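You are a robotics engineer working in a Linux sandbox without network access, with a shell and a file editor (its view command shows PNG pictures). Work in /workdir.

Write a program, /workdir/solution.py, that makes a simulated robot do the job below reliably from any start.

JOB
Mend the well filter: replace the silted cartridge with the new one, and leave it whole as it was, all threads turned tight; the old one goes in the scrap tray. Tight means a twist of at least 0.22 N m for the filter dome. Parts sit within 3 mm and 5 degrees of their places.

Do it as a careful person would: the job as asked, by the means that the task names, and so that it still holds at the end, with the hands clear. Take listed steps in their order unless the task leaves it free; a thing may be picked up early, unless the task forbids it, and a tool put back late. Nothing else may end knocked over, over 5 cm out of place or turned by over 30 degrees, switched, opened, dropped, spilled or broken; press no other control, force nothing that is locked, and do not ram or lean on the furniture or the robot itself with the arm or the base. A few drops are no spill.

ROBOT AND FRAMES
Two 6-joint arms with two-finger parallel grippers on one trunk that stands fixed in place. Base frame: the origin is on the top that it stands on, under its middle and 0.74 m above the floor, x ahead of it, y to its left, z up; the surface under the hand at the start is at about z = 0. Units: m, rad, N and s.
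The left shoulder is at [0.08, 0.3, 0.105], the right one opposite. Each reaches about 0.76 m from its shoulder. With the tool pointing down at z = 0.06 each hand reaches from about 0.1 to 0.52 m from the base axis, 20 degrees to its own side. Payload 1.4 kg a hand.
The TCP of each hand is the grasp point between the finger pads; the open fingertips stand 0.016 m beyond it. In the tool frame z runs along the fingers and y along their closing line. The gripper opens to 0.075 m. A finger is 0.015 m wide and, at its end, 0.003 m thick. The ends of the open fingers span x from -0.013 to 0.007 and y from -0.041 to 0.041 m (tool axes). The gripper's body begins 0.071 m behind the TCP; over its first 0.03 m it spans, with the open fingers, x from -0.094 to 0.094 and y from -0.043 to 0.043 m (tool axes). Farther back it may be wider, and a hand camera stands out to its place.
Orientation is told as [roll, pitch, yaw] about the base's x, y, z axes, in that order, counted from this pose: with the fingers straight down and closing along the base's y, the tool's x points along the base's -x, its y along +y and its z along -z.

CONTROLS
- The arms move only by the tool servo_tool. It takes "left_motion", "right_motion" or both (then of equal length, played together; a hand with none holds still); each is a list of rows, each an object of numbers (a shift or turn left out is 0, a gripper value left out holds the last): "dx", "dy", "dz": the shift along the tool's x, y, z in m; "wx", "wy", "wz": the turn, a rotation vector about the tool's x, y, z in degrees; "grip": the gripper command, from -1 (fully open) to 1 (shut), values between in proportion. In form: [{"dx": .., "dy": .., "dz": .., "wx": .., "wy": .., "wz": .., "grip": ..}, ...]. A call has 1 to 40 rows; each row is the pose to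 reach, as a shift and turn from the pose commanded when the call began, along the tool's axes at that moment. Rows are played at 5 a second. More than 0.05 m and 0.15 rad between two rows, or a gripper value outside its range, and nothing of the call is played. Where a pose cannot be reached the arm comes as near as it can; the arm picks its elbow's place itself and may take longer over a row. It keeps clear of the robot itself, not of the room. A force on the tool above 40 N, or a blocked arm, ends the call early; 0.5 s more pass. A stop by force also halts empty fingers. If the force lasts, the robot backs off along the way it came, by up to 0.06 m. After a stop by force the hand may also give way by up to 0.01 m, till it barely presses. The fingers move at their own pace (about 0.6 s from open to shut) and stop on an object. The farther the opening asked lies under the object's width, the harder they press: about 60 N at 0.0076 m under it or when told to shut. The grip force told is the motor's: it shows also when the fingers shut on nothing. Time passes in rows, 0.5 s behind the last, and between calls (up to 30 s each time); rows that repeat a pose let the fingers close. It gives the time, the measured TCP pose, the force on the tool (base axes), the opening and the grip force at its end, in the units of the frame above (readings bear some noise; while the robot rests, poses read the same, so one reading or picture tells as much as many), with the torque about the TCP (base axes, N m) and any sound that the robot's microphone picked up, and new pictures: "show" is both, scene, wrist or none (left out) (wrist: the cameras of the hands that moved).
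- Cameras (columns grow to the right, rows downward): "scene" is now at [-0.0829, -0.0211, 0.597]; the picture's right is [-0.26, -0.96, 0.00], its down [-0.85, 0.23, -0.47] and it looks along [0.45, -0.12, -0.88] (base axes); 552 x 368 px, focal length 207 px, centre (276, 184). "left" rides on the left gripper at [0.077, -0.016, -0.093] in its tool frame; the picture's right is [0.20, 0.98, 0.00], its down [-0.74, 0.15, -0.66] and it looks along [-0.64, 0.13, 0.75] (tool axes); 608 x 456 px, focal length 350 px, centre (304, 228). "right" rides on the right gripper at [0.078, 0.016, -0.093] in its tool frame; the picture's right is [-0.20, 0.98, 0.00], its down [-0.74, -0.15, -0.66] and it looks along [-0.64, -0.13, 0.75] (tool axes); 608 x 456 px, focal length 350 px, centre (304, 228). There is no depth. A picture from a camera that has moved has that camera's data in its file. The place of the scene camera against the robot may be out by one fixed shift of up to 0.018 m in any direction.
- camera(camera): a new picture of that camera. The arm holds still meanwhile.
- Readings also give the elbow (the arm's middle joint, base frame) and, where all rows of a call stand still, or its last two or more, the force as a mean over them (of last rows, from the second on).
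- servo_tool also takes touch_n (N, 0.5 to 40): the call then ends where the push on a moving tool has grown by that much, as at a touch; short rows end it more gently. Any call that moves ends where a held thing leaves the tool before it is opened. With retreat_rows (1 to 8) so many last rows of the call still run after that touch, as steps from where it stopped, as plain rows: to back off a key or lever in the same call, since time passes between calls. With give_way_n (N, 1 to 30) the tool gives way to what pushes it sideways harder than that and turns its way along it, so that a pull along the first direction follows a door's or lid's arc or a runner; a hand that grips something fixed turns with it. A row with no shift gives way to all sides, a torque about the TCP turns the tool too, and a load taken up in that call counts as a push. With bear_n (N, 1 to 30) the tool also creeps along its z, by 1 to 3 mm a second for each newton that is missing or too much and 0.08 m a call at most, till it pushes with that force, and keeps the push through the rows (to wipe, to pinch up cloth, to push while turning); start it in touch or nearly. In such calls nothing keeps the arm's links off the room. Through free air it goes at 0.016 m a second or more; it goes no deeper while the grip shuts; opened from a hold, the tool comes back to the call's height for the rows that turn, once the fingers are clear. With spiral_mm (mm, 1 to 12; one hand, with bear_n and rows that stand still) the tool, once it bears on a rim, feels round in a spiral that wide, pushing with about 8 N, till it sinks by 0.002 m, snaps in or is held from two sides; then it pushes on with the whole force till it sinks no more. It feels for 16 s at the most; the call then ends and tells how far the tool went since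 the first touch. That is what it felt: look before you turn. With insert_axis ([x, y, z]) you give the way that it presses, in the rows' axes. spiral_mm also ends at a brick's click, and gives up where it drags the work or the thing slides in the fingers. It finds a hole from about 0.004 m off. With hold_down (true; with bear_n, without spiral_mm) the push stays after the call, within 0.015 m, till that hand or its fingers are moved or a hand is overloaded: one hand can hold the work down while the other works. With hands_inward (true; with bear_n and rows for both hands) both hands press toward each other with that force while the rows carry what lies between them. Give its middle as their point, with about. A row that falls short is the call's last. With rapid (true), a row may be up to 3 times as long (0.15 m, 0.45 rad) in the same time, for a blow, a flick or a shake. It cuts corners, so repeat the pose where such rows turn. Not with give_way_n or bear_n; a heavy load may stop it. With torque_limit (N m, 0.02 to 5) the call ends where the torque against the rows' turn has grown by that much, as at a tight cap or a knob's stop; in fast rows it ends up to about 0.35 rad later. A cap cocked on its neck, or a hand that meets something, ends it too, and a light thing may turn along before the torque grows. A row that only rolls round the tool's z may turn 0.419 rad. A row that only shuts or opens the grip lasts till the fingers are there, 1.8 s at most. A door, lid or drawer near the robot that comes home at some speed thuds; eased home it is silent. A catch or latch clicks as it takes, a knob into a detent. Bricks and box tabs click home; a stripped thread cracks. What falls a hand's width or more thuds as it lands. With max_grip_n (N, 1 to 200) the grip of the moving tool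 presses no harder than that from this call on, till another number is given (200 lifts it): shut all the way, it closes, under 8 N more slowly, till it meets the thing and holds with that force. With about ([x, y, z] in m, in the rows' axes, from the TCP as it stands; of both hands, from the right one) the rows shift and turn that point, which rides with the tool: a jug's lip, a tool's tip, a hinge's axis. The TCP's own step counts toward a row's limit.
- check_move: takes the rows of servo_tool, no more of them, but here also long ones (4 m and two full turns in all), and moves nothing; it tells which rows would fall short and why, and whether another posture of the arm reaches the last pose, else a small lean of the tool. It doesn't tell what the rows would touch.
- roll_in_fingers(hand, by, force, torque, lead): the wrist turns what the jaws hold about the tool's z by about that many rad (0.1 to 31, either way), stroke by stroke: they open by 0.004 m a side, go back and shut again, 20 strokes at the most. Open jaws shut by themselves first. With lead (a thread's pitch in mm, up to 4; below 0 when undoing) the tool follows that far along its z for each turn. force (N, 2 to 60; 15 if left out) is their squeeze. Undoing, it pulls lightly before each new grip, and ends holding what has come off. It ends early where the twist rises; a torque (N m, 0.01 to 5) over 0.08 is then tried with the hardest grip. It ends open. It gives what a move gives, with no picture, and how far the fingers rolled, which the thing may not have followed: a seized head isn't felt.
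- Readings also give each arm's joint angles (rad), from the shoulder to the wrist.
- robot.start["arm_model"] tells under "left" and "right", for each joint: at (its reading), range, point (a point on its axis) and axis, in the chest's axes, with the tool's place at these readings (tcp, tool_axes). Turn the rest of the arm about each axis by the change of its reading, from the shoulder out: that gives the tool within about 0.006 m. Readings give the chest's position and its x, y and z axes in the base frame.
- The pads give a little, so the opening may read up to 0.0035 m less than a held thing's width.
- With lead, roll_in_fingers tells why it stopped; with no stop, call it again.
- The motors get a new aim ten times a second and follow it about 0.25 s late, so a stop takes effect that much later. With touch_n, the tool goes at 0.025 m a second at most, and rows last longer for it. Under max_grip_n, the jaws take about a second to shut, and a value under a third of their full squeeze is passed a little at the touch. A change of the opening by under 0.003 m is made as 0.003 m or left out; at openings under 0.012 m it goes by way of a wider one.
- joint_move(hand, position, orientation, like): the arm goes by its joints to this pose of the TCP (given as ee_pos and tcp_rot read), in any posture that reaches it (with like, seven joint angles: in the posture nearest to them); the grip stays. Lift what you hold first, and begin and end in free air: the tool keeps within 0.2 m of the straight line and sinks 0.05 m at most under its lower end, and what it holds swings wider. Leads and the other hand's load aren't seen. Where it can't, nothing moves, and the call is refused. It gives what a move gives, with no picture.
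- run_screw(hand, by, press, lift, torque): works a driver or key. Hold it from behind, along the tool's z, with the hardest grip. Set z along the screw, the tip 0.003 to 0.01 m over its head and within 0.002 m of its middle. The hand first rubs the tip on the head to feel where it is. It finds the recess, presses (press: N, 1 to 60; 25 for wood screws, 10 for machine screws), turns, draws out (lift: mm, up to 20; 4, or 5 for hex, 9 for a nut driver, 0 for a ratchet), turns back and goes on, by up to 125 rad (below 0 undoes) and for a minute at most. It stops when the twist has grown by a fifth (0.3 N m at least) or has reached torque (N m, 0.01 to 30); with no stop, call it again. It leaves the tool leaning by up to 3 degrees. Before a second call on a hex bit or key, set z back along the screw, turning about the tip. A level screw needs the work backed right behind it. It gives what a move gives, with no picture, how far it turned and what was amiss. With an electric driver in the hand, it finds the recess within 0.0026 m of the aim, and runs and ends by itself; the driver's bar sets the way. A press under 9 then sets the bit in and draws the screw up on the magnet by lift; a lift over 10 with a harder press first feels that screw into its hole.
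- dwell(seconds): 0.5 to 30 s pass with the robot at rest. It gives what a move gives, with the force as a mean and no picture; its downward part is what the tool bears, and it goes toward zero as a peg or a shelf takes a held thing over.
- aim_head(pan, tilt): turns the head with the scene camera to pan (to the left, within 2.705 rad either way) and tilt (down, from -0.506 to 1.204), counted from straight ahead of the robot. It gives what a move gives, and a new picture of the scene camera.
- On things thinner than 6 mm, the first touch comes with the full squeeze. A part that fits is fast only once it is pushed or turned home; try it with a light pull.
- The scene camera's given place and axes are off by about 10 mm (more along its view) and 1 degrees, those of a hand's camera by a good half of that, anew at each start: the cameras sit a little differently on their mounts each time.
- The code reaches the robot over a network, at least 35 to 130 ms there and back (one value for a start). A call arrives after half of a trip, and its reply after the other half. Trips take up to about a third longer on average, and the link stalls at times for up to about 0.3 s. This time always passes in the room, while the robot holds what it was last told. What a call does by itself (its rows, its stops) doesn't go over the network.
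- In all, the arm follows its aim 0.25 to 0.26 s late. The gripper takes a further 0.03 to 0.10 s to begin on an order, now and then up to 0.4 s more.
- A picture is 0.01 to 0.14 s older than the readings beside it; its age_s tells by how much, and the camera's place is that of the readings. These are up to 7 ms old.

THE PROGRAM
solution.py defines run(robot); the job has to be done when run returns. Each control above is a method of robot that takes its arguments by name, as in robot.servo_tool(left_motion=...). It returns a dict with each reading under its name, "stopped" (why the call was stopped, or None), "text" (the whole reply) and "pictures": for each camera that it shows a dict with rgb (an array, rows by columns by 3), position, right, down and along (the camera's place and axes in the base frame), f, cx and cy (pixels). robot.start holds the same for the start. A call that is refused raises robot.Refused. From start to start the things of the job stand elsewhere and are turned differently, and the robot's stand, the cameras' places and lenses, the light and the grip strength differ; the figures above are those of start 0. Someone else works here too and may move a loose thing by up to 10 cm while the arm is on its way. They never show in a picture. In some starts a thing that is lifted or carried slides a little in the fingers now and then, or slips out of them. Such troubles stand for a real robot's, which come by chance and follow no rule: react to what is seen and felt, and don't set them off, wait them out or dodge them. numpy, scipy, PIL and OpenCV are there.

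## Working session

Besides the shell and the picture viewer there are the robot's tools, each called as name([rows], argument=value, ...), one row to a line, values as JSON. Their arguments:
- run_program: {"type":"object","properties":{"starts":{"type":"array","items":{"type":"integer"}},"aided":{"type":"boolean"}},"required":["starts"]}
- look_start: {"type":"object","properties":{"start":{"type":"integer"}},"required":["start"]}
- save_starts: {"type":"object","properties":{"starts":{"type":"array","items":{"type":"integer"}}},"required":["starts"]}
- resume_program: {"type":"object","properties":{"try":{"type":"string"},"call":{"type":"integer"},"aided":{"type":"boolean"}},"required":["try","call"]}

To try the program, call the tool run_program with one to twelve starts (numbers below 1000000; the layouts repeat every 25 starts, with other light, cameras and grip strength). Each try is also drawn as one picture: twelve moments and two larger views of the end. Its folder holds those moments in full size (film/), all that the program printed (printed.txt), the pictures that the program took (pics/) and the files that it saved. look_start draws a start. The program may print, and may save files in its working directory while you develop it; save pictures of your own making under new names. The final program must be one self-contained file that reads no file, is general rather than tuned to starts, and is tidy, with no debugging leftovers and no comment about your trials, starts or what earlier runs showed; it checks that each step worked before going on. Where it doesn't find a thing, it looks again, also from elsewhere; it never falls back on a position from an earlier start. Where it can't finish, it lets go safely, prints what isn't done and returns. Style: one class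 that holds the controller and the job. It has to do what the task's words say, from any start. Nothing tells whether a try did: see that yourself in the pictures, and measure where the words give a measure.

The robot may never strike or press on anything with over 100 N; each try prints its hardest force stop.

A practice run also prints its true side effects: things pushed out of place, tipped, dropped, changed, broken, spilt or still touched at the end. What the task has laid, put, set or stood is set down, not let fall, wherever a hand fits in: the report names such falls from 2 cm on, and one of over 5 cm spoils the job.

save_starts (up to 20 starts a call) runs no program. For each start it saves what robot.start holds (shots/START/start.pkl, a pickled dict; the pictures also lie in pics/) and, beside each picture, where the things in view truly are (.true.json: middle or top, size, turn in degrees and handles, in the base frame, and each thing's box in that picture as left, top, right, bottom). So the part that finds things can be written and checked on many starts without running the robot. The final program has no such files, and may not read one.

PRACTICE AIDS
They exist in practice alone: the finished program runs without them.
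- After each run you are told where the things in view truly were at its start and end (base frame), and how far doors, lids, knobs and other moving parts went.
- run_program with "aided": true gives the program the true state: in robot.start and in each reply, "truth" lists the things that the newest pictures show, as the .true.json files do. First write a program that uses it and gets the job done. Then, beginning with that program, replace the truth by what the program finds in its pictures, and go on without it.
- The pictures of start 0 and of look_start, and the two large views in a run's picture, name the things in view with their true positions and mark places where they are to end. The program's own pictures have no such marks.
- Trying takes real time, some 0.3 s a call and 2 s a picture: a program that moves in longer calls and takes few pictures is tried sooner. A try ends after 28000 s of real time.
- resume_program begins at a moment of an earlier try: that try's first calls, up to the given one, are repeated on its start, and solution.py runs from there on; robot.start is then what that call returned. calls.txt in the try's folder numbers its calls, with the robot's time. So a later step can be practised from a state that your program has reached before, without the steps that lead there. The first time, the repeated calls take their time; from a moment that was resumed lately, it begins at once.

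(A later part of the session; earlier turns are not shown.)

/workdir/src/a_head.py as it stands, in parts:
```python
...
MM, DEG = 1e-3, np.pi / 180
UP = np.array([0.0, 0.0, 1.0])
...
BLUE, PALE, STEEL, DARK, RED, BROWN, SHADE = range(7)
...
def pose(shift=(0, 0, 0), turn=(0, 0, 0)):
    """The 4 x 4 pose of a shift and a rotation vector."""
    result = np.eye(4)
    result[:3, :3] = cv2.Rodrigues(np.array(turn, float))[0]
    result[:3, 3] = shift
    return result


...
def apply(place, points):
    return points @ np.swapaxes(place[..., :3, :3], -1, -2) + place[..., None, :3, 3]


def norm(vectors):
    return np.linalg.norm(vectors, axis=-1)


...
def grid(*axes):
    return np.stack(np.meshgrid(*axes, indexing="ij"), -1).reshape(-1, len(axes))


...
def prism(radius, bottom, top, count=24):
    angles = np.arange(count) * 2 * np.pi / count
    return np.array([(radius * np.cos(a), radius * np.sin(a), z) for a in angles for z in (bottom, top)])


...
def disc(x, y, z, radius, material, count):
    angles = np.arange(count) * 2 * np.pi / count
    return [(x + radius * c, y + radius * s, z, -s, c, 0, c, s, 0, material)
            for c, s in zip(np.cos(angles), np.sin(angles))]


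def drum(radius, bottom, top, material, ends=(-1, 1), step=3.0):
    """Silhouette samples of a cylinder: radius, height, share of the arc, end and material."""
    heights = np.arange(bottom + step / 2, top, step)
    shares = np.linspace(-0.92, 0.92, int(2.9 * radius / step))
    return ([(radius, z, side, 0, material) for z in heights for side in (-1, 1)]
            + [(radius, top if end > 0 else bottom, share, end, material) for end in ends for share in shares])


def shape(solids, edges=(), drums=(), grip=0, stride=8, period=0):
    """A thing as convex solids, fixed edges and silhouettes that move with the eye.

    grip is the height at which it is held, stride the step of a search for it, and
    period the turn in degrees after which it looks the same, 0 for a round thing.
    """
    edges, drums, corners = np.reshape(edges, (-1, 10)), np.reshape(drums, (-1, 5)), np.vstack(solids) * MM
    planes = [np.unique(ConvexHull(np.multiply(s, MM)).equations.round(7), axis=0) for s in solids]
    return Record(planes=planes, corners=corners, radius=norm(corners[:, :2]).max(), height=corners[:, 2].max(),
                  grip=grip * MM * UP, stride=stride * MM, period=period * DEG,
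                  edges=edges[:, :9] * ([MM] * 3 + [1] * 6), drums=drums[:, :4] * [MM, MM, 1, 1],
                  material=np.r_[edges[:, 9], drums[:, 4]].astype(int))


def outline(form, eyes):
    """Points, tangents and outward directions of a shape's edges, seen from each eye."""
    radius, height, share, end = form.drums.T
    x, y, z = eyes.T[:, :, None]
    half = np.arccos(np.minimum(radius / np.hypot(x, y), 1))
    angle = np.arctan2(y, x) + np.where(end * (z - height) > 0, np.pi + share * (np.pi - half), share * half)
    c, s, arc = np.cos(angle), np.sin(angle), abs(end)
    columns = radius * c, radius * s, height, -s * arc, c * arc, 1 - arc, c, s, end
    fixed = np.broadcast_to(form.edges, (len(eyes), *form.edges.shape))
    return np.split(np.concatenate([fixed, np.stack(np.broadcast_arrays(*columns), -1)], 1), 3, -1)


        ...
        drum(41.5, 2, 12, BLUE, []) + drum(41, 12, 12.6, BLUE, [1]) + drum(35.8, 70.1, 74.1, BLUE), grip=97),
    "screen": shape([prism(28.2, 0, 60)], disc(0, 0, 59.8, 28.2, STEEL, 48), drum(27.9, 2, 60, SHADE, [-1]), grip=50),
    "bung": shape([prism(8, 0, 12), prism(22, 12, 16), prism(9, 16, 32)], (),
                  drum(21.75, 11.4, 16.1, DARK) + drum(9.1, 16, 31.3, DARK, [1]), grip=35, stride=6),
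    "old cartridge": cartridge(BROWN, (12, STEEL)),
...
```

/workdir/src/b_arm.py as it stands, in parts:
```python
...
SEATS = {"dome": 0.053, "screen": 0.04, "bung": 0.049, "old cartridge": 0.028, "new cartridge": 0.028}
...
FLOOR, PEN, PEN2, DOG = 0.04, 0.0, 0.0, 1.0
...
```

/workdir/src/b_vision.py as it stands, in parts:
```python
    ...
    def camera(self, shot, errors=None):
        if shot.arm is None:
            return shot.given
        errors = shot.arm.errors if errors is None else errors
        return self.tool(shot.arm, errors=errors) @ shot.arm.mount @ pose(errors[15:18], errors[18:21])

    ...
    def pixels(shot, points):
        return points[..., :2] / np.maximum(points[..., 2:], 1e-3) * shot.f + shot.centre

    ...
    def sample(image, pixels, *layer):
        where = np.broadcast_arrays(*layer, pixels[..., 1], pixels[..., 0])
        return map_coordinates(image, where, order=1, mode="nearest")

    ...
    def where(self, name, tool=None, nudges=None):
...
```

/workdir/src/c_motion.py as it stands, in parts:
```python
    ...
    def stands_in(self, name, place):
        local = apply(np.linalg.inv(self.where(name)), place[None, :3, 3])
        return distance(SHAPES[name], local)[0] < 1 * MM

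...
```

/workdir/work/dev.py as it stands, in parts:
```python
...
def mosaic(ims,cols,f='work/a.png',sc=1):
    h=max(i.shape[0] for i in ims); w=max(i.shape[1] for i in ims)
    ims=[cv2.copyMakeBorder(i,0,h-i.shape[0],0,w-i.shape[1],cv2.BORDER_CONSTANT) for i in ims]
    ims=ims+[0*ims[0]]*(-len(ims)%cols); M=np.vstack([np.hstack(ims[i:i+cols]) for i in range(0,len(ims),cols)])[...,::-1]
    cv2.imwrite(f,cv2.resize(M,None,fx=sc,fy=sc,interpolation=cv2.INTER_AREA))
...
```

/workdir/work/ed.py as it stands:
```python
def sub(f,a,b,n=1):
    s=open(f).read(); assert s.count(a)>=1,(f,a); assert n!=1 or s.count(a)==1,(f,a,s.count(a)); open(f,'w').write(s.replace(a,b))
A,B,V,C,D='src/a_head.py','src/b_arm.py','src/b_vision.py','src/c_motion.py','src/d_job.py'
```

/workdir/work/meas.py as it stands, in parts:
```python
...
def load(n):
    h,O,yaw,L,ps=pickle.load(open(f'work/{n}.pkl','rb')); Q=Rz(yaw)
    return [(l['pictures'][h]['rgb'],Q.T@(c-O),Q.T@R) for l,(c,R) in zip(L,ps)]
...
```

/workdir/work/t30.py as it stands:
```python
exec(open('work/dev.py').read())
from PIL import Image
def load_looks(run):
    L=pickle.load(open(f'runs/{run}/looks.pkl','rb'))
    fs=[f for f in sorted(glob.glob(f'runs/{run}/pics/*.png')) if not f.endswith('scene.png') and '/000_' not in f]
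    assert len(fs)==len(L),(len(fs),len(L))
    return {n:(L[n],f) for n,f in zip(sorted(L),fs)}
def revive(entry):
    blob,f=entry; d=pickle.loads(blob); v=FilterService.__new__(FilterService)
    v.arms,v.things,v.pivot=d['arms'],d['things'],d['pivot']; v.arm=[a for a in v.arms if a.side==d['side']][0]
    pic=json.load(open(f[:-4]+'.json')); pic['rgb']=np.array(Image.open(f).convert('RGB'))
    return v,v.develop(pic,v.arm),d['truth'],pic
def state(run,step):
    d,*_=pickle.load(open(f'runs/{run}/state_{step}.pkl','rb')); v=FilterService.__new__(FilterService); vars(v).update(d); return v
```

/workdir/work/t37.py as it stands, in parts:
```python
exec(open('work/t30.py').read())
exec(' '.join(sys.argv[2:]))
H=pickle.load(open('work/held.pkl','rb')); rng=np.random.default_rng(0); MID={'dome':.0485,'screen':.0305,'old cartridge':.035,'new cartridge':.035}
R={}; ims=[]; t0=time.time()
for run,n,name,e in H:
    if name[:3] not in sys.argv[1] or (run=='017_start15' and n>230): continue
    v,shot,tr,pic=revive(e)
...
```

View /workdir/work/a.png

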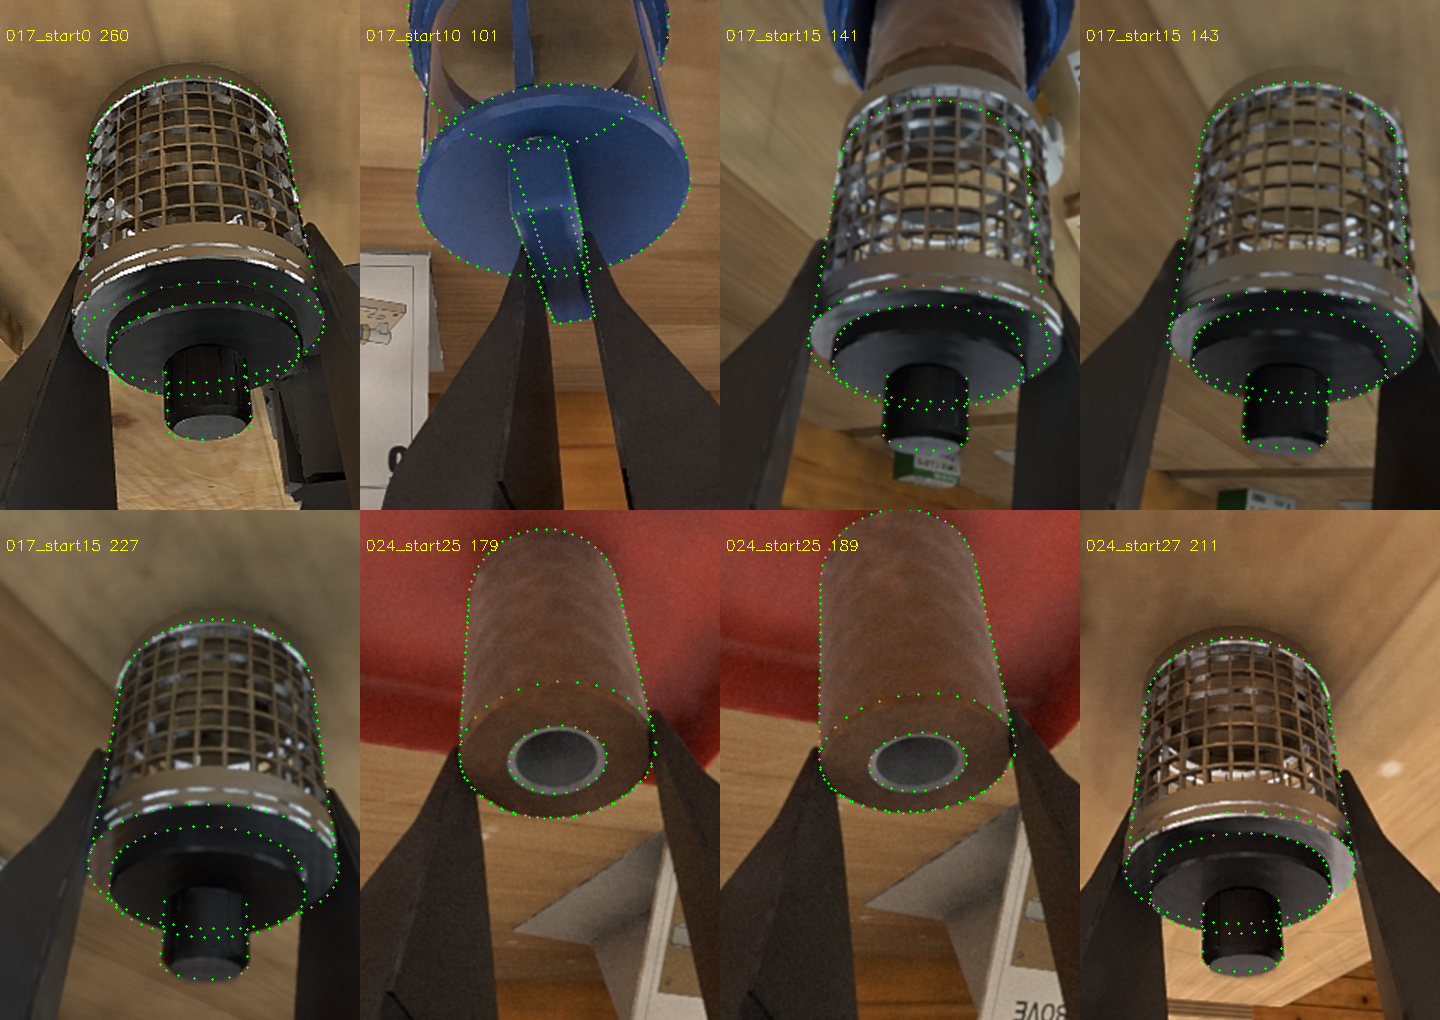

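```bash
cd /workdir && cat > work/t38.py <<'E'
exec(open('work/t30.py').read())
H=pickle.load(open('work/held.pkl','rb'))
rs=np.arange(5,32,0.25); zs=np.arange(-4,88,0.5); acc=np.zeros((3,len(zs),len(rs))); cnt=0
for run,n,name,e in H:
    if name!='screen' or (run=='017_start15' and n>226): continue
    v,shot,tr,pic=revive(e); P0=v.where(name)
    if v.stands_in('filter',P0) and P0[2,3]<SEATS[name]+0.02: continue
    d=tr[name][0]-apply(P0,np.array([[0,0,.0305]]))[0]
    if norm(d)>2.2*MM or tr[name][1]>0: continue
    P0=pose(d*0.5)@P0; cnt+=1
    down,right=np.gradient(np.log(shot.rgb+8),axis=(0,1)); sl=right+1j*down; g=(sl**2).sum(-1)/((abs(sl)**2).sum(-1)+FLOOR**2)*shot.open; g=np.array([g.real,g.imag])
    W=(np.linalg.inv(v.camera(shot))@P0)[None]; eye=np.linalg.inv(W[0])[:3,3]; a0=np.arctan2(eye[1],eye[0])
    G=grid(zs,rs)*MM
    for k,angs in enumerate((np.linspace(-1,1,15),np.pi+np.linspace(-1.3,1.3,15),[None])):
        for a in angs if k<2 else (-1,1):
            if k<2: c,s=np.cos(a0+a)*np.ones(len(G)),np.sin(a0+a)*np.ones(len(G)); t=np.c_[-s,c,0*c]
            else: an=a0+a*np.arccos(G[:,1]/np.hypot(*eye[:2])); c,s=np.cos(an),np.sin(an); t=np.tile(UP,(len(G),1))
            p=np.c_[G[:,1]*c,G[:,1]*s,G[:,0]]; px=v.pixels(shot,apply(W[0],p)); tt=v.pixels(shot,apply(W[0],p+1e-4*t))-px; tt/=norm(tt)[:,None]; x,y=tt[:,1],-tt[:,0]
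            acc[k]+=(v.sample(g,px,0)*(x*x-y*y)+v.sample(g,px,1)*2*x*y).reshape(len(zs),-1)/(15 if k<2 else 2)
acc/=cnt; print(cnt)
ims=[]
for k in range(3):
    im=cv2.applyColorMap((acc[k][::-1].clip(0,1)*255).astype(np.uint8),cv2.COLORMAP_TURBO)[...,::-1]; im=cv2.resize(im,None,fx=4,fy=5,interpolation=cv2.INTER_NEAREST).copy()
    for z in range(0,88,5): y=int((zs[-1]-z)*10+2); cv2.putText(im,f"-{z}",(0,y+4),0,0.4,(255,255,255),1)
    for r in (9,15,22,27,28): x=int((r-5)*16+2); im[::6,x]=255
    ims.append(im)
mosaic(ims,3)
E
python work/t38.py
```

```text
35
```

View /workdir/work/a.png

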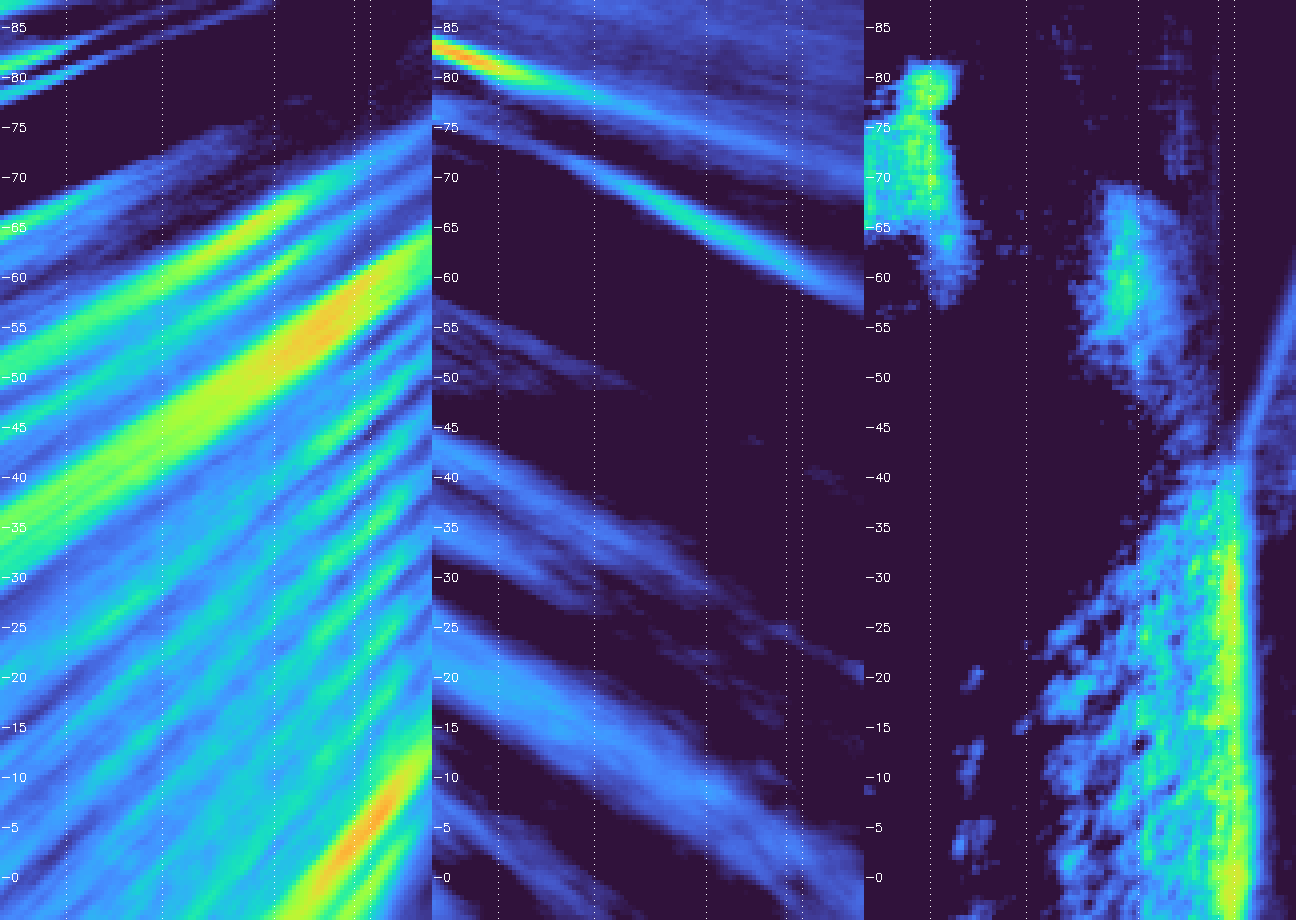

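```bash
cd /workdir && python - <<'E'
exec(open('work/ed.py').read())
sub(A,'''def shape(solids''','''def arc(radius, height):
    """Samples of the near half of a ring round a cylinder."""
    return drum(radius, height, height, SHADE, [-1])


def shape(solids''')
sub(A,"""    "screen": shape([prism(28.2, 0, 60)], disc(0, 0, 59.8, 28.2, STEEL, 48), drum(27.9, 2, 60, SHADE, [-1]), grip=50),""",
"""    "screen": shape([prism(28.2, 0, 60)], disc(0, 0, 59.8, 28.2, STEEL, 48),
                    drum(27.9, 0, 45, SHADE, [-1]) + arc(28, 5) + arc(28, 52), grip=50),""")
sub(A,"drum(21.75, 11.4, 16.1, DARK) + drum(9.1, 16, 31.3, DARK, [1]), grip=35","drum(21.75, 11.4, 16.1, DARK) + arc(21.8, 16.3) + drum(9.1, 16, 31.3, DARK, [1], 1) + arc(9, 31), grip=35")
sub(A,"c, s, arc = np.cos(angle), np.sin(angle), abs(end)\n    columns = radius * c, radius * s, height, -s * arc, c * arc, 1 - arc, c, s, end","c, s, level = np.cos(angle), np.sin(angle), abs(end)\n    columns = radius * c, radius * s, height, -s * level, c * level, 1 - level, c, s, end")
E
python work/t37.py scr;  python work/t37.py scr "FLOOR=0.025"; python work/t37.py scr "FLOOR=0.06"
```

```text
017_start0 264 screen [1.3 0.4 0.8] was [1.  0.3 0.8] 6.3 0 0.26
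017_start15 143 screen [ 3.7 -1.4 -0.8] was [ 0.3 -1.4 -0.1] -1.3 1 0.24
017_start15 227 screen [2.8 2.1 1.6] was [-1.3  0.9 -1.5] -1.8 0 0.26
024_start25 130 screen [ 0.7  0.4 -0.6] was [-1.1  1.2 -0.4] 5.1 0 0.22
024_start25 132 screen [ 5.7  0.5 -3.1] was [-0.3 -0.6 -0.7] 5.8 1 0.23
024_start31 212 screen [ 1.4 -1.9  0.5] was [-1.  -0.9  0.4] -2.6 0 0.3
024_start46 247 screen [ 0.  -0.3 -0. ] was [-2.6 -0.5 -0.5] -2.8 0 0.25
024_start46 250 screen [ 0.3 -0.3  0.5] was [-2.6 -0.5  0.1] -3.5 0 0.25
screen 64 median [-0.3 -0.2  0.5 -0.3] sd [1.5 0.7 0.7 1.7] score [0.16 0.25 0.3 ]
55.057612895965576
017_start0 264 screen [0.9 0.4 1. ] was [1.  0.3 0.8] 6.3 0 0.26
017_start15 143 screen [ 3.8 -1.4 -0.9] was [ 0.3 -1.4 -0.1] -1.3 1 0.25
017_start15 227 screen [2.8 2.1 1.6] was [-1.3  0.9 -1.5] -1.8 0 0.27
024_start25 130 screen [ 0.7  0.4 -0.6] was [-1.1  1.2 -0.4] 5.1 0 0.23
024_start25 132 screen [ 5.4  0.5 -2.8] was [-0.3 -0.6 -0.7] 5.8 1 0.23
024_start31 212 screen [ 1.3 -1.9  0.5] was [-1.  -0.9  0.4] -2.6 0 0.3
024_start46 250 screen [ 0.1 -0.2  0.5] was [-2.6 -0.5  0.1] -2.9 0 0.26
screen 64 median [-0.3 -0.2  0.5 -0.3] sd [1.5 0.7 0.7 1.7] score [0.17 0.25 0.31]
47.32033944129944
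017_start0 264 screen [1.3 0.4 0.8] was [1.  0.3 0.8] 6.3 0 0.25
017_start15 143 screen [ 4.1 -1.4 -1. ] was [ 0.3 -1.4 -0.1] -1.3 1 0.23
017_start15 227 screen [2.8 2.1 1.6] was [-1.3  0.9 -1.5] -1.8 0 0.25
024_start25 130 screen [ 0.8  0.4 -0.9] was [-1.1  1.2 -0.4] 5.1 0 0.22
024_start25 132 screen [ 5.7  0.5 -3.1] was [-0.3 -0.6 -0.7] 5.8 1 0.23
024_start31 209 screen [ 1.3 -2.7 -0.6] was [-1.  -1.4 -0.5] -2.2 0 0.28
024_start31 212 screen [ 1.4 -1.9  0.5] was [-1.  -0.9  0.4] -2.6 0 0.29
024_start46 247 screen [ 0.  -0.3 -0. ] was [-2.6 -0.5 -0.5] -2.8 0 0.25
024_start46 250 screen [ 1.  -0.2  0.4] was [-2.6 -0.5  0.1] -3.9 0 0.25
screen 64 median [-0.1 -0.2  0.5 -0.3] sd [1.6 0.7 0.7 1.7] score [0.15 0.24 0.29]
49.08518576622009
```

```bash
cd /workdir && python - <<'E'
exec(open('work/ed.py').read())
sub(A,"drum(27.9, 0, 45, SHADE, [-1]) + arc(28, 5) + arc(28, 52), grip=50),","drum(27.9, 0, 45, SHADE, [-1]) + arc(28, 5) + arc(28, 52)\n                    + [s for k in range(6) for s in arc(27.5, 17.5 + 5.6 * k)[::2]], grip=50),")
E
python work/t37.py scr;  python work/t37.py scr "PEN=3;PEN2=0.15"
```

```text
017_start0 264 screen [ 5.2  0.4 -0.5] was [1.  0.3 0.8] 4.7 0 0.21
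017_start10 210 screen [-0.7 -2.7  0.9] was [ 2.  -2.9 -0.5] -0.0 0 0.3
017_start15 227 screen [2.6 1.7 1.8] was [-1.3  0.9 -1.5] -2.3 0 0.21
024_start25 132 screen [ 4.3 -0.2 -2.1] was [-0.3 -0.6 -0.7] 4.2 1 0.21
024_start31 212 screen [ 1.4 -1.9  0.5] was [-1.  -0.9  0.4] -2.6 0 0.25
024_start39 166 screen [-2.6  0.7  0.6] was [-1.8  0.2  3.7] -9.9 2 0.15
024_start46 250 screen [ 0.1 -0.2  0.5] was [-2.6 -0.5  0.1] -3.0 0 0.23
screen 64 median [-0.3 -0.1  0.6 -0.1] sd [1.4 0.7 0.7 1.2] score [0.15 0.21 0.27]
58.913002490997314
017_start10 210 screen [-0.7 -2.7  0.9] was [ 2.  -2.9 -0.5] -0.0 0 0.27
017_start15 227 screen [2.6 1.7 1.8] was [-1.3  0.9 -1.5] -2.3 0 0.18
024_start39 135 screen [-5.8 -0.8  1.9] was [-1.1  0.1  2.6] 3.4 2 0.17
024_start39 146 screen [-6.4 -1.5  2.6] was [-1.1 -0.5  3.3] 3.8 2 0.16
024_start46 250 screen [ 0.1 -0.2  0.5] was [-2.6 -0.5  0.1] -3.0 0 0.21
screen 64 median [-0.3 -0.1  0.6 -0.2] sd [1.2 0.7 0.6 0.9] score [0.14 0.19 0.25]
58.096721172332764
```

```bash
cd /workdir && wc -l src/*.py && cat src/a_head.py src/b_arm.py
```

```text
  251 src/a_head.py
  152 src/b_arm.py
  249 src/b_vision.py
  212 src/c_motion.py
  367 src/d_job.py
 1231 total
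"""Replaces the cartridge of a well filter.

All work is done in the frame of the filter's board: the origin is on the bench
under the filter's axis, x runs from IN to OUT and z is up. The scene camera finds
things roughly. The hand cameras fit the things' outlines, and the same fit
estimates how far each arm truly is from where its motors read it.
"""
from types import SimpleNamespace as Record

import cv2
import numpy as np
from scipy.linalg import block_diag
from scipy.ndimage import map_coordinates
from scipy.spatial import ConvexHull
from scipy.spatial.transform import Rotation

MM, DEG = 1e-3, np.pi / 180
UP = np.array([0.0, 0.0, 1.0])
DOWNWARD = np.diag([-1.0, 1.0, -1.0, 1.0])
JOINTS = [0, 1, 3, 4, 5, 6]
BLUE, PALE, STEEL, DARK, RED, BROWN, SHADE = range(7)


# ---------------------------------------------------------------- rigid motions

def pose(shift=(0, 0, 0), turn=(0, 0, 0)):
    """The 4 x 4 pose of a shift and a rotation vector."""
    result = np.eye(4)
    result[:3, :3] = cv2.Rodrigues(np.array(turn, float))[0]
    result[:3, 3] = shift
    return result


def framed(position, axes):
    """The pose with this position and these three axes."""
    result = pose(position)
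    result[:3, :3] = Rotation.from_matrix(np.transpose(axes)).as_matrix()
    return result


def upright(point, yaw=0.0):
    return pose(point, yaw * UP)


def raised(place, height):
    return pose(height * UP) @ place


def turned(place, turn, pivot):
    """A pose turned by a rotation vector about a point."""
    return pose(pivot, turn) @ pose(-np.asarray(pivot)) @ place


def gap(start, end):
    """The shift and the rotation vector from one pose to another."""
    turn = Rotation.from_matrix(end[:3, :3] @ start[:3, :3].T).as_rotvec()
    return end[:3, 3] - start[:3, 3], turn


def blend(start, end, share):
    shift, turn = gap(start, end)
    return pose(shift * share) @ turned(start, turn * share, start[:3, 3])


def between(start, end, step):
    """Even steps on the straight way from one pose to another."""
    shift, turn = gap(start, end)
    count = int(max(norm(shift) / step, norm(turn) / 0.11)) + 1
    return [blend(start, end, k / count) for k in range(1, count + 1)]


def direction(heading):
    return np.array([np.cos(heading), np.sin(heading), 0])


def hand_pose(point, heading, tilt):
    """The tool at a point, with its fingers tilted from straight down toward a heading."""
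    return upright(point, heading) @ pose(turn=(0, -tilt, 0)) @ DOWNWARD


def apply(place, points):
    return points @ np.swapaxes(place[..., :3, :3], -1, -2) + place[..., None, :3, 3]


def norm(vectors):
    return np.linalg.norm(vectors, axis=-1)


def wrap(angle, period=2 * np.pi):
    return (angle + period / 2) % period - period / 2


def yaw_of(place):
    """The direction at right angles to a pose's y axis, seen from above."""
    return np.arctan2(-place[0, 1], place[1, 1])


def ramp(values, low, high):
    return np.clip((values - low) / (high - low), 0, 1)


def grid(*axes):
    return np.stack(np.meshgrid(*axes, indexing="ij"), -1).reshape(-1, len(axes))


def span(half, step):
    return np.arange(-round(half / step), round(half / step) + 1) * step


def standing(rows):
    """Upright poses from rows of x, y, z and yaw."""
    result = np.tile(np.eye(4), (len(rows), 1, 1))
    result[:, :3, :3] = Rotation.from_rotvec(rows[:, 3:] * UP).as_matrix()
    result[:, :3, 3] = rows[:, :3]
    return result


# ---------------------------------------------------------------- shapes (in mm)

def box(xs, ys, zs):
    return grid(xs, ys, zs)


def prism(radius, bottom, top, count=24):
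    angles = np.arange(count) * 2 * np.pi / count
    return np.array([(radius * np.cos(a), radius * np.sin(a), z) for a in angles for z in (bottom, top)])


def line(start, end, outward, material, step=3.0):
    """Edge samples: point, tangent, outward direction and the material inside."""
    start, end = np.array(start, float), np.array(end, float)
    count = max(2, int(norm(end - start) / step))
    tangent = (end - start) / norm(end - start)
    return [(*(start + (end - start) * (k + 0.5) / count), *tangent, *outward, material) for k in range(count)]


def polygon(corners, material, step=3.0):
    corners = np.array(corners, float)
    samples = []
    for start, end in zip(corners, np.roll(corners, 1, 0)):
        outward = (start + end) / 2 - corners.mean(0)
        samples += line(start, end, outward / norm(outward), material, step)
    return samples


def plate(x, y, z, length, width, material, step=3.0):
    signs = (1, 1), (1, -1), (-1, -1), (-1, 1)
    return polygon([(x + i * length / 2, y + j * width / 2, z) for i, j in signs], material, step)


def disc(x, y, z, radius, material, count):
    angles = np.arange(count) * 2 * np.pi / count
    return [(x + radius * c, y + radius * s, z, -s, c, 0, c, s, 0, material)
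            for c, s in zip(np.cos(angles), np.sin(angles))]


def drum(radius, bottom, top, material, ends=(-1, 1), step=3.0):
    """Silhouette samples of a cylinder: radius, height, share of the arc, end and material."""
    heights = np.arange(bottom + step / 2, top, step)
    shares = np.linspace(-0.92, 0.92, int(2.9 * radius / step))
    return ([(radius, z, side, 0, material) for z in heights for side in (-1, 1)]
            + [(radius, top if end > 0 else bottom, share, end, material) for end in ends for share in shares])


def arc(radius, height):
    """Samples of the near half of a ring round a cylinder."""
    return drum(radius, height, height, SHADE, [-1])


def shape(solids, edges=(), drums=(), grip=0, stride=8, period=0):
    """A thing as convex solids, fixed edges and silhouettes that move with the eye.

    grip is the height at which it is held, stride the step of a search for it, and
    period the turn in degrees after which it looks the same, 0 for a round thing.
    """
    edges, drums, corners = np.reshape(edges, (-1, 10)), np.reshape(drums, (-1, 5)), np.vstack(solids) * MM
    planes = [np.unique(ConvexHull(np.multiply(s, MM)).equations.round(7), axis=0) for s in solids]
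    return Record(planes=planes, corners=corners, radius=norm(corners[:, :2]).max(), height=corners[:, 2].max(),
                  grip=grip * MM * UP, stride=stride * MM, period=period * DEG,
                  edges=edges[:, :9] * ([MM] * 3 + [1] * 6), drums=drums[:, :4] * [MM, MM, 1, 1],
                  material=np.r_[edges[:, 9], drums[:, 4]].astype(int))


def outline(form, eyes):
    """Points, tangents and outward directions of a shape's edges, seen from each eye."""
    radius, height, share, end = form.drums.T
    x, y, z = eyes.T[:, :, None]
    half = np.arccos(np.minimum(radius / np.hypot(x, y), 1))
    angle = np.arctan2(y, x) + np.where(end * (z - height) > 0, np.pi + share * (np.pi - half), share * half)
    c, s, level = np.cos(angle), np.sin(angle), abs(end)
    columns = radius * c, radius * s, height, -s * level, c * level, 1 - level, c, s, end
    fixed = np.broadcast_to(form.edges, (len(eyes), *form.edges.shape))
    return np.split(np.concatenate([fixed, np.stack(np.broadcast_arrays(*columns), -1)], 1), 3, -1)


def distance(form, points):
    """A lower bound of the distance from points, in the shape's frame, to its solids."""
    return np.min([(points @ p[:, :3].T + p[:, 3]).max(-1) for p in form.planes], 0)


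def blocks(form, eye, points, shrink=0.8 * MM):
    """Whether the shape lies between the eye and each of the points."""
    blocked = np.zeros(len(points), bool)
    for planes in form.planes:
        start = planes[:, :3] @ eye + planes[:, 3] + shrink
        rate = (points - eye) @ planes[:, :3].T + 1e-12
        crossing = -start / rate
        blocked |= np.where(rate < 0, crossing, 0).max(1).clip(0) < np.where(rate > 0, crossing, 1).min(1).clip(max=1)
    return blocked


def cartridge(material, core):
    return shape([prism(24, 0, 68.8)], disc(0, 0, 68.7, *core, 24) + disc(0, 0, 68.2, 23.9, SHADE, 36),
                 drum(23.9, 1, 67.8, material), grip=58)


def finger_section(z, back, outer):
    return box((back, 7), (0, outer), (z,))


SHAPES = {
    "filter": shape(
        [box((-110, 110), (-60, 60), (0, 14)), prism(41, 14, 50), prism(35, 50, 63),
         box((-106, 106), (-12, 12), (20, 47)), box((-226, -154), (-60, 10), (0, 22))],
        plate(0, -52, 14, 130, 12.2, PALE) + [s for x in (-72, 72) for s in plate(x, -32, 14, 26.2, 12.2, PALE)]
        + [s for x in (-98, 98) for y in (-48, 48) for s in disc(x, y, 14, 3.9, STEEL, 10)],
        drum(43.6, 14.5, 15, BLUE, [-1]) + drum(41.1, 22, 49.7, BLUE, [1]) + drum(34.1, 63, 63.5, BLUE, [1]),
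        stride=10, period=360),
    "dome": shape(
        [prism(41, 0, 14), prism(35.8, 14, 75), box((-26, 26), (-6, 6), (75, 96))],
        plate(0, 0, 95.3, 54.1, 12, SHADE) + plate(0, 0, 76.8, 54.6, 12.4, SHADE),
        drum(41.5, 2, 12, BLUE, []) + drum(41, 12, 12.6, BLUE, [1]) + drum(35.8, 70.1, 74.1, BLUE), grip=97),
    "screen": shape([prism(28.2, 0, 60)], disc(0, 0, 59.8, 28.2, STEEL, 48),
                    drum(27.9, 0, 45, SHADE, [-1]) + arc(28, 5) + arc(28, 52)
                    + [s for k in range(6) for s in arc(27.5, 17.5 + 5.6 * k)[::2]], grip=50),
    "bung": shape([prism(8, 0, 12), prism(22, 12, 16), prism(9, 16, 32)], (),
                  drum(21.75, 11.4, 16.1, DARK) + arc(21.8, 16.3) + drum(9.1, 16, 31.3, DARK, [1], 1) + arc(9, 31), grip=35, stride=6),
    "old cartridge": cartridge(BROWN, (12, STEEL)),
    "new cartridge": cartridge(PALE, (9.5, DARK)),
    "tray": shape([box((-95, 95), (-70, 70), (0, 35))],
                  plate(0, 0, 35, 190, 140, RED, 8) + plate(0, 0, 0, 186, 136, RED, 8), stride=22, period=180),
    "leaflet": shape([np.vstack([box((-210, 210), (-97, 97), (0,)), box((-210, 210), (45, 60), (265,))])],
                     polygon([(-210, -96, 0), (210, -96, 0), (210, 55, 265), (-210, 55, 265)], PALE, 30),
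                     stride=35, period=360),
    "finger": shape(
        [np.vstack([finger_section(15, -3, 2), finger_section(-10, -25, 6)]),
         np.vstack([finger_section(-10, -25, 6), finger_section(-55, -55, 23), finger_section(-71, -55, 27)])],
        line((7.3, 2.5, 12), (7.35, 5.3, -4), (0, 1, 0), DARK, 2) + line((7.75, 9.3, -20), (8, 19.5, -45), (0, 1, 0), DARK)
        + line((-6.7, -0.5, 11), (-29.2, 0.3, -15), (0, -1, 0), DARK)
        + line((5.4, 0.7, 16), (5.4, 2.3, 16), (1, 0, 1), DARK, 0.25)),
}


# Heights of the parts' feet in the filter (the bung's in the screen), and what each must clear to come off.
SEATS = {"dome": 0.053, "screen": 0.04, "bung": 0.049, "old cartridge": 0.028, "new cartridge": 0.028}
CLEAR_HEIGHT = {"dome": 0.122, "screen": 0.098, "bung": 0.101, "old cartridge": 0.064, "new cartridge": 0.064}
WIDTHS = {"dome": 0.0125, "screen": 0.055, "bung": 0.017, "old cartridge": 0.046, "new cartridge": 0.046}
SQUEEZE = {"dome": 200, "screen": 50, "bung": 40, "old cartridge": 45, "new cartridge": 45}
LEAD, THREAD_ANGLE = 3 * MM / (2 * np.pi), 6 * np.pi
THREAD_START = SEATS["dome"] + LEAD * THREAD_ANGLE
TIGHT = 0.7  # N m as the motors read it, which leaves room for their friction

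# The score from which a search counts as a find, and the extra room left round roughly known things.
CLEARLY = {"filter": 0.28, "leaflet": 0.35, "tray": 0.3, "new cartridge": 0.65, "old cartridge": 0.3,
           "dome": 0.3, "screen": 0.3, "bung": 0.4}
DOUBT = {"leaflet": 20 * MM, "tray": 5 * MM}

# How far a thing may be from its recorded pose: shifts along and turns about its own axes.
FIXED = np.full(6, 1e-5)
SEATED = np.r_[1.5 * MM, 1.5 * MM, 1.5 * MM, 1 * DEG, 1 * DEG, 1e-5]
TURNING = np.r_[1 * MM, 1 * MM, 1 * MM, 0.3 * DEG, 0.3 * DEG, 2 * DEG]
LOOSE = np.r_[4 * MM, 4 * MM, 1e-5, 1e-5, 1e-5, 2 * DEG]
HELD = np.r_[3 * MM, 1.5 * MM, 3 * MM, 1.5 * DEG, 4 * DEG, 1e-5]

# Calibration views of the filter: swing and tilt in degrees, distance behind it and height.
VIEWS = [(0, 15, 0.07, 0.2), (40, 10, 0.07, 0.18), (70, 5, 0.06, 0.18), (0, 25, 0.07, 0.18),
         (-40, 10, 0.07, 0.18), (-70, 5, 0.06, 0.18), (0, 10, 0.04, 0.19)]
SWINGS = np.array([0, 15, -15, 30, -30, 50, -50, 70, -70, 90, -90]) * DEG
TILTS = np.array([10, 3, 16, 19, 22, 25, 28, 34, 40, -5]) * DEG
ELBOW_BEND = 45 * DEG  # a straighter arm strays from where its motors read it

FLOOR, PEN, PEN2, DOG = 0.04, 0.0, 0.0, 1.0
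ROW = "dx", "dy", "dz", "wx", "wy", "wz"
FRICTION = np.array([0.04, 0.1, 0.15, 0.5, 0.4, 0.55]) * DEG
POLE = np.c_[np.linspace((0, 0, 0.01), (-0.16, 0, 0.31), 10), [0.055] + [0.028] * 9]

# Spheres round the gripper's body, camera and wrist, in the tool frame: x, y, z and radius.
HAND = np.vstack([np.c_[grid((-78, -39, 0, 39, 78), (-27, 27), (-88,)), np.full(10, 19)],
                  [(80, 0, -100, 34), (40, 0, -115, 25), (-44, 0, -125, 45), (-44, 0, -175, 45)]]) * MM
FINGER = np.array([(1, 1, 13, 4), (-3, 2, 3, 6), (-16, 3, -12, 8), (0, 5, -14, 7), (-32, 8, -32, 10),
                   (-3, 8, -32, 9), (-45, 14, -55, 14), (-8, 14, -55, 14)]) * MM

# Standard deviations of an arm's errors: joint offsets, sag, its stand, its camera's
# mount, and what is left over at one posture.
ARM_SPREAD = np.r_[[2 * DEG] * 6, [1 * DEG] * 3, 15 * MM, 15 * MM, 6 * MM, 0.5 * DEG, 0.5 * DEG, 3 * DEG,
                   [4.5 * MM] * 3, [0.6 * DEG] * 3, [0.7 * MM] * 3, [0.2 * DEG] * 3]


class FilterService:
    """The controller of the robot and the steps of the job."""

    def __init__(self, robot):
        self.robot = robot
        self.pivot = np.zeros(3)
        self.things, self.dome_yaw = {}, 0.0
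        self.arms = [self.describe_arm(side) for side in ("left", "right")]
        self.gaze, self.overviews = robot.start["head pan, tilt"], []
        self.take_readings(robot.start)
        for arm in self.arms:
            arm.aim, arm.sense = arm.q, np.zeros(6)

    # ------------------------------------------------------------ the arms and their errors

    def describe_arm(self, side):
        start = self.robot.start
        model, picture = start["arm_model"][side], start["pictures"][side]
        chest = framed(start["chest position"], start["chest axes"])
        axes = np.array(model["axis"])[JOINTS] @ chest[:3, :3].T
        camera = framed(picture["position"], [picture[axis] for axis in ("right", "down", "along")])
        zero, limits = np.array(model["at"])[JOINTS], np.array(model["range"])[JOINTS].T
        limits[0, 2] = ELBOW_BEND
        return Record(side=side, zero=zero, q=zero, rest=zero, limits=limits,
                      points=apply(chest, np.array(model["point"])[JOINTS]), axes=axes / norm(axes)[:, None],
                      tcp=chest @ framed(model["tcp"], model["tool_axes"]),
                      mount=np.linalg.inv(self.reading(start, side)) @ camera,
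                      errors=np.zeros(len(ARM_SPREAD)), cov=np.diag(ARM_SPREAD ** 2), calibrated=False)

    @staticmethod
    def reading(reply, side):
        turn = Rotation.from_euler("xyz", reply[side + "_tcp_rot"]).as_rotvec()
        return pose(reply[side + "_ee_pos"], turn) @ DOWNWARD

    def take_readings(self, reply):
        """Takes over the joint angles; what was learnt of a posture fades as the arm leaves it."""
        self.reply = reply
        for arm in self.arms:
            angles = np.array(reply[arm.side + "_joint angles"])[JOINTS]
            q = self.correct(arm, angles, self.chain(arm, angles)[0], self.reading(reply, arm.side))
            keep = np.r_[np.ones(21), np.full(6, np.exp(-norm(q - arm.q) / 0.5))]
            arm.errors = arm.errors * keep
            arm.cov = arm.cov * np.outer(keep, keep) + np.diag((1 - keep ** 2) * ARM_SPREAD ** 2)
            arm.q, arm.width = q, reply[arm.side + "_grip_width"]

    @staticmethod
    def chain(arm, q):
        """The tool's pose at these joint angles, with a point on each joint's axis and the axes."""
        place, points, axes = np.eye(4), [], []
        for point, axis, angle in zip(arm.points, arm.axes, q - arm.zero):
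            points.append(place[:3, :3] @ point + place[:3, 3])
            axes.append(place[:3, :3] @ axis)
            link = pose(point, axis * angle)
            link[:3, 3] -= link[:3, :3] @ point
            place = place @ link
        return place @ arm.tcp, np.array(points), np.array(axes)

    def correct(self, arm, q, now, goal):
        """One Newton step of the joints that takes the tool from one pose toward another."""
        tool, points, axes = self.chain(arm, q)
        jacobian = np.vstack([np.cross(axes, tool[:3, 3] - points).T, 0.2 * axes.T])
        shift, turn = gap(now, goal)
        step = jacobian.T @ np.linalg.solve(jacobian @ jacobian.T + 1e-6 * np.eye(6), np.r_[shift, 0.2 * turn])
        return q + step * min(1, 0.5 / (abs(step).max() + 1e-9))

    def stand(self, arm, errors=None):
        """Where this arm's base frame truly lies, with the filter taken as fixed."""
        errors = arm.errors if errors is None else errors
        return turned(pose(errors[9:12]), errors[12:15], self.pivot)

    def tool(self, arm=None, q=None, errors=None):
        """The true pose of an arm's tool."""
        arm = arm or self.arm
        q, errors = arm.q if q is None else q, arm.errors if errors is None else errors
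        tool, points, axes = self.chain(arm, q)
        levers = np.cross(axes, tool[:3, 3] - points)[:, 2] / 0.3
        true_q = q + errors[:6] + np.r_[0, errors[6:9], 0, 0] * levers
        return self.stand(arm, errors) @ self.chain(arm, true_q)[0] @ pose(errors[21:24], errors[24:27])

    def solve(self, arm, goal, q=None):
        """The joint angles that bring the tool truly to a pose, or None."""
        q = arm.q if q is None else q
        back = np.linalg.inv(self.stand(arm))
        for _ in range(16):
            q, before = self.correct(arm, q, back @ self.tool(arm, q), back @ goal), q
            if abs(q - before).max() < 2e-3:
                return q
        return None

    def fingers(self, arm, width=None):
        """The poses of the two fingers in the tool frame; one is the other's mirror image."""
        finger = pose((0, (arm.width if width is None else width) / 2, 0))
        return finger, np.diag([1.0, -1, 1, 1]) @ finger

    def spheres(self, arm, q, width=None):
        """Centres and radii of spheres that cover an arm and its hand."""
        tool, (_, points, axes) = self.tool(arm, q), self.chain(arm, q)
        crook = points[2] + 0.24 * np.cross(points[3] - points[2], axes[2])
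        bones = (points[1], points[2], 7), (crook, points[3], 7), (points[4], points[5], 2)
        links = apply(self.stand(arm), np.vstack([np.linspace(*bone) for bone in bones]))
        hand = np.vstack([HAND[:, :3]] + [apply(f, FINGER[:, :3]) for f in self.fingers(arm, width)])
        radii = np.r_[np.full(len(links), 42 * MM), HAND[:, 3], FINGER[:, 3], FINGER[:, 3]]
        return np.vstack([links, apply(tool, hand)]), radii
```

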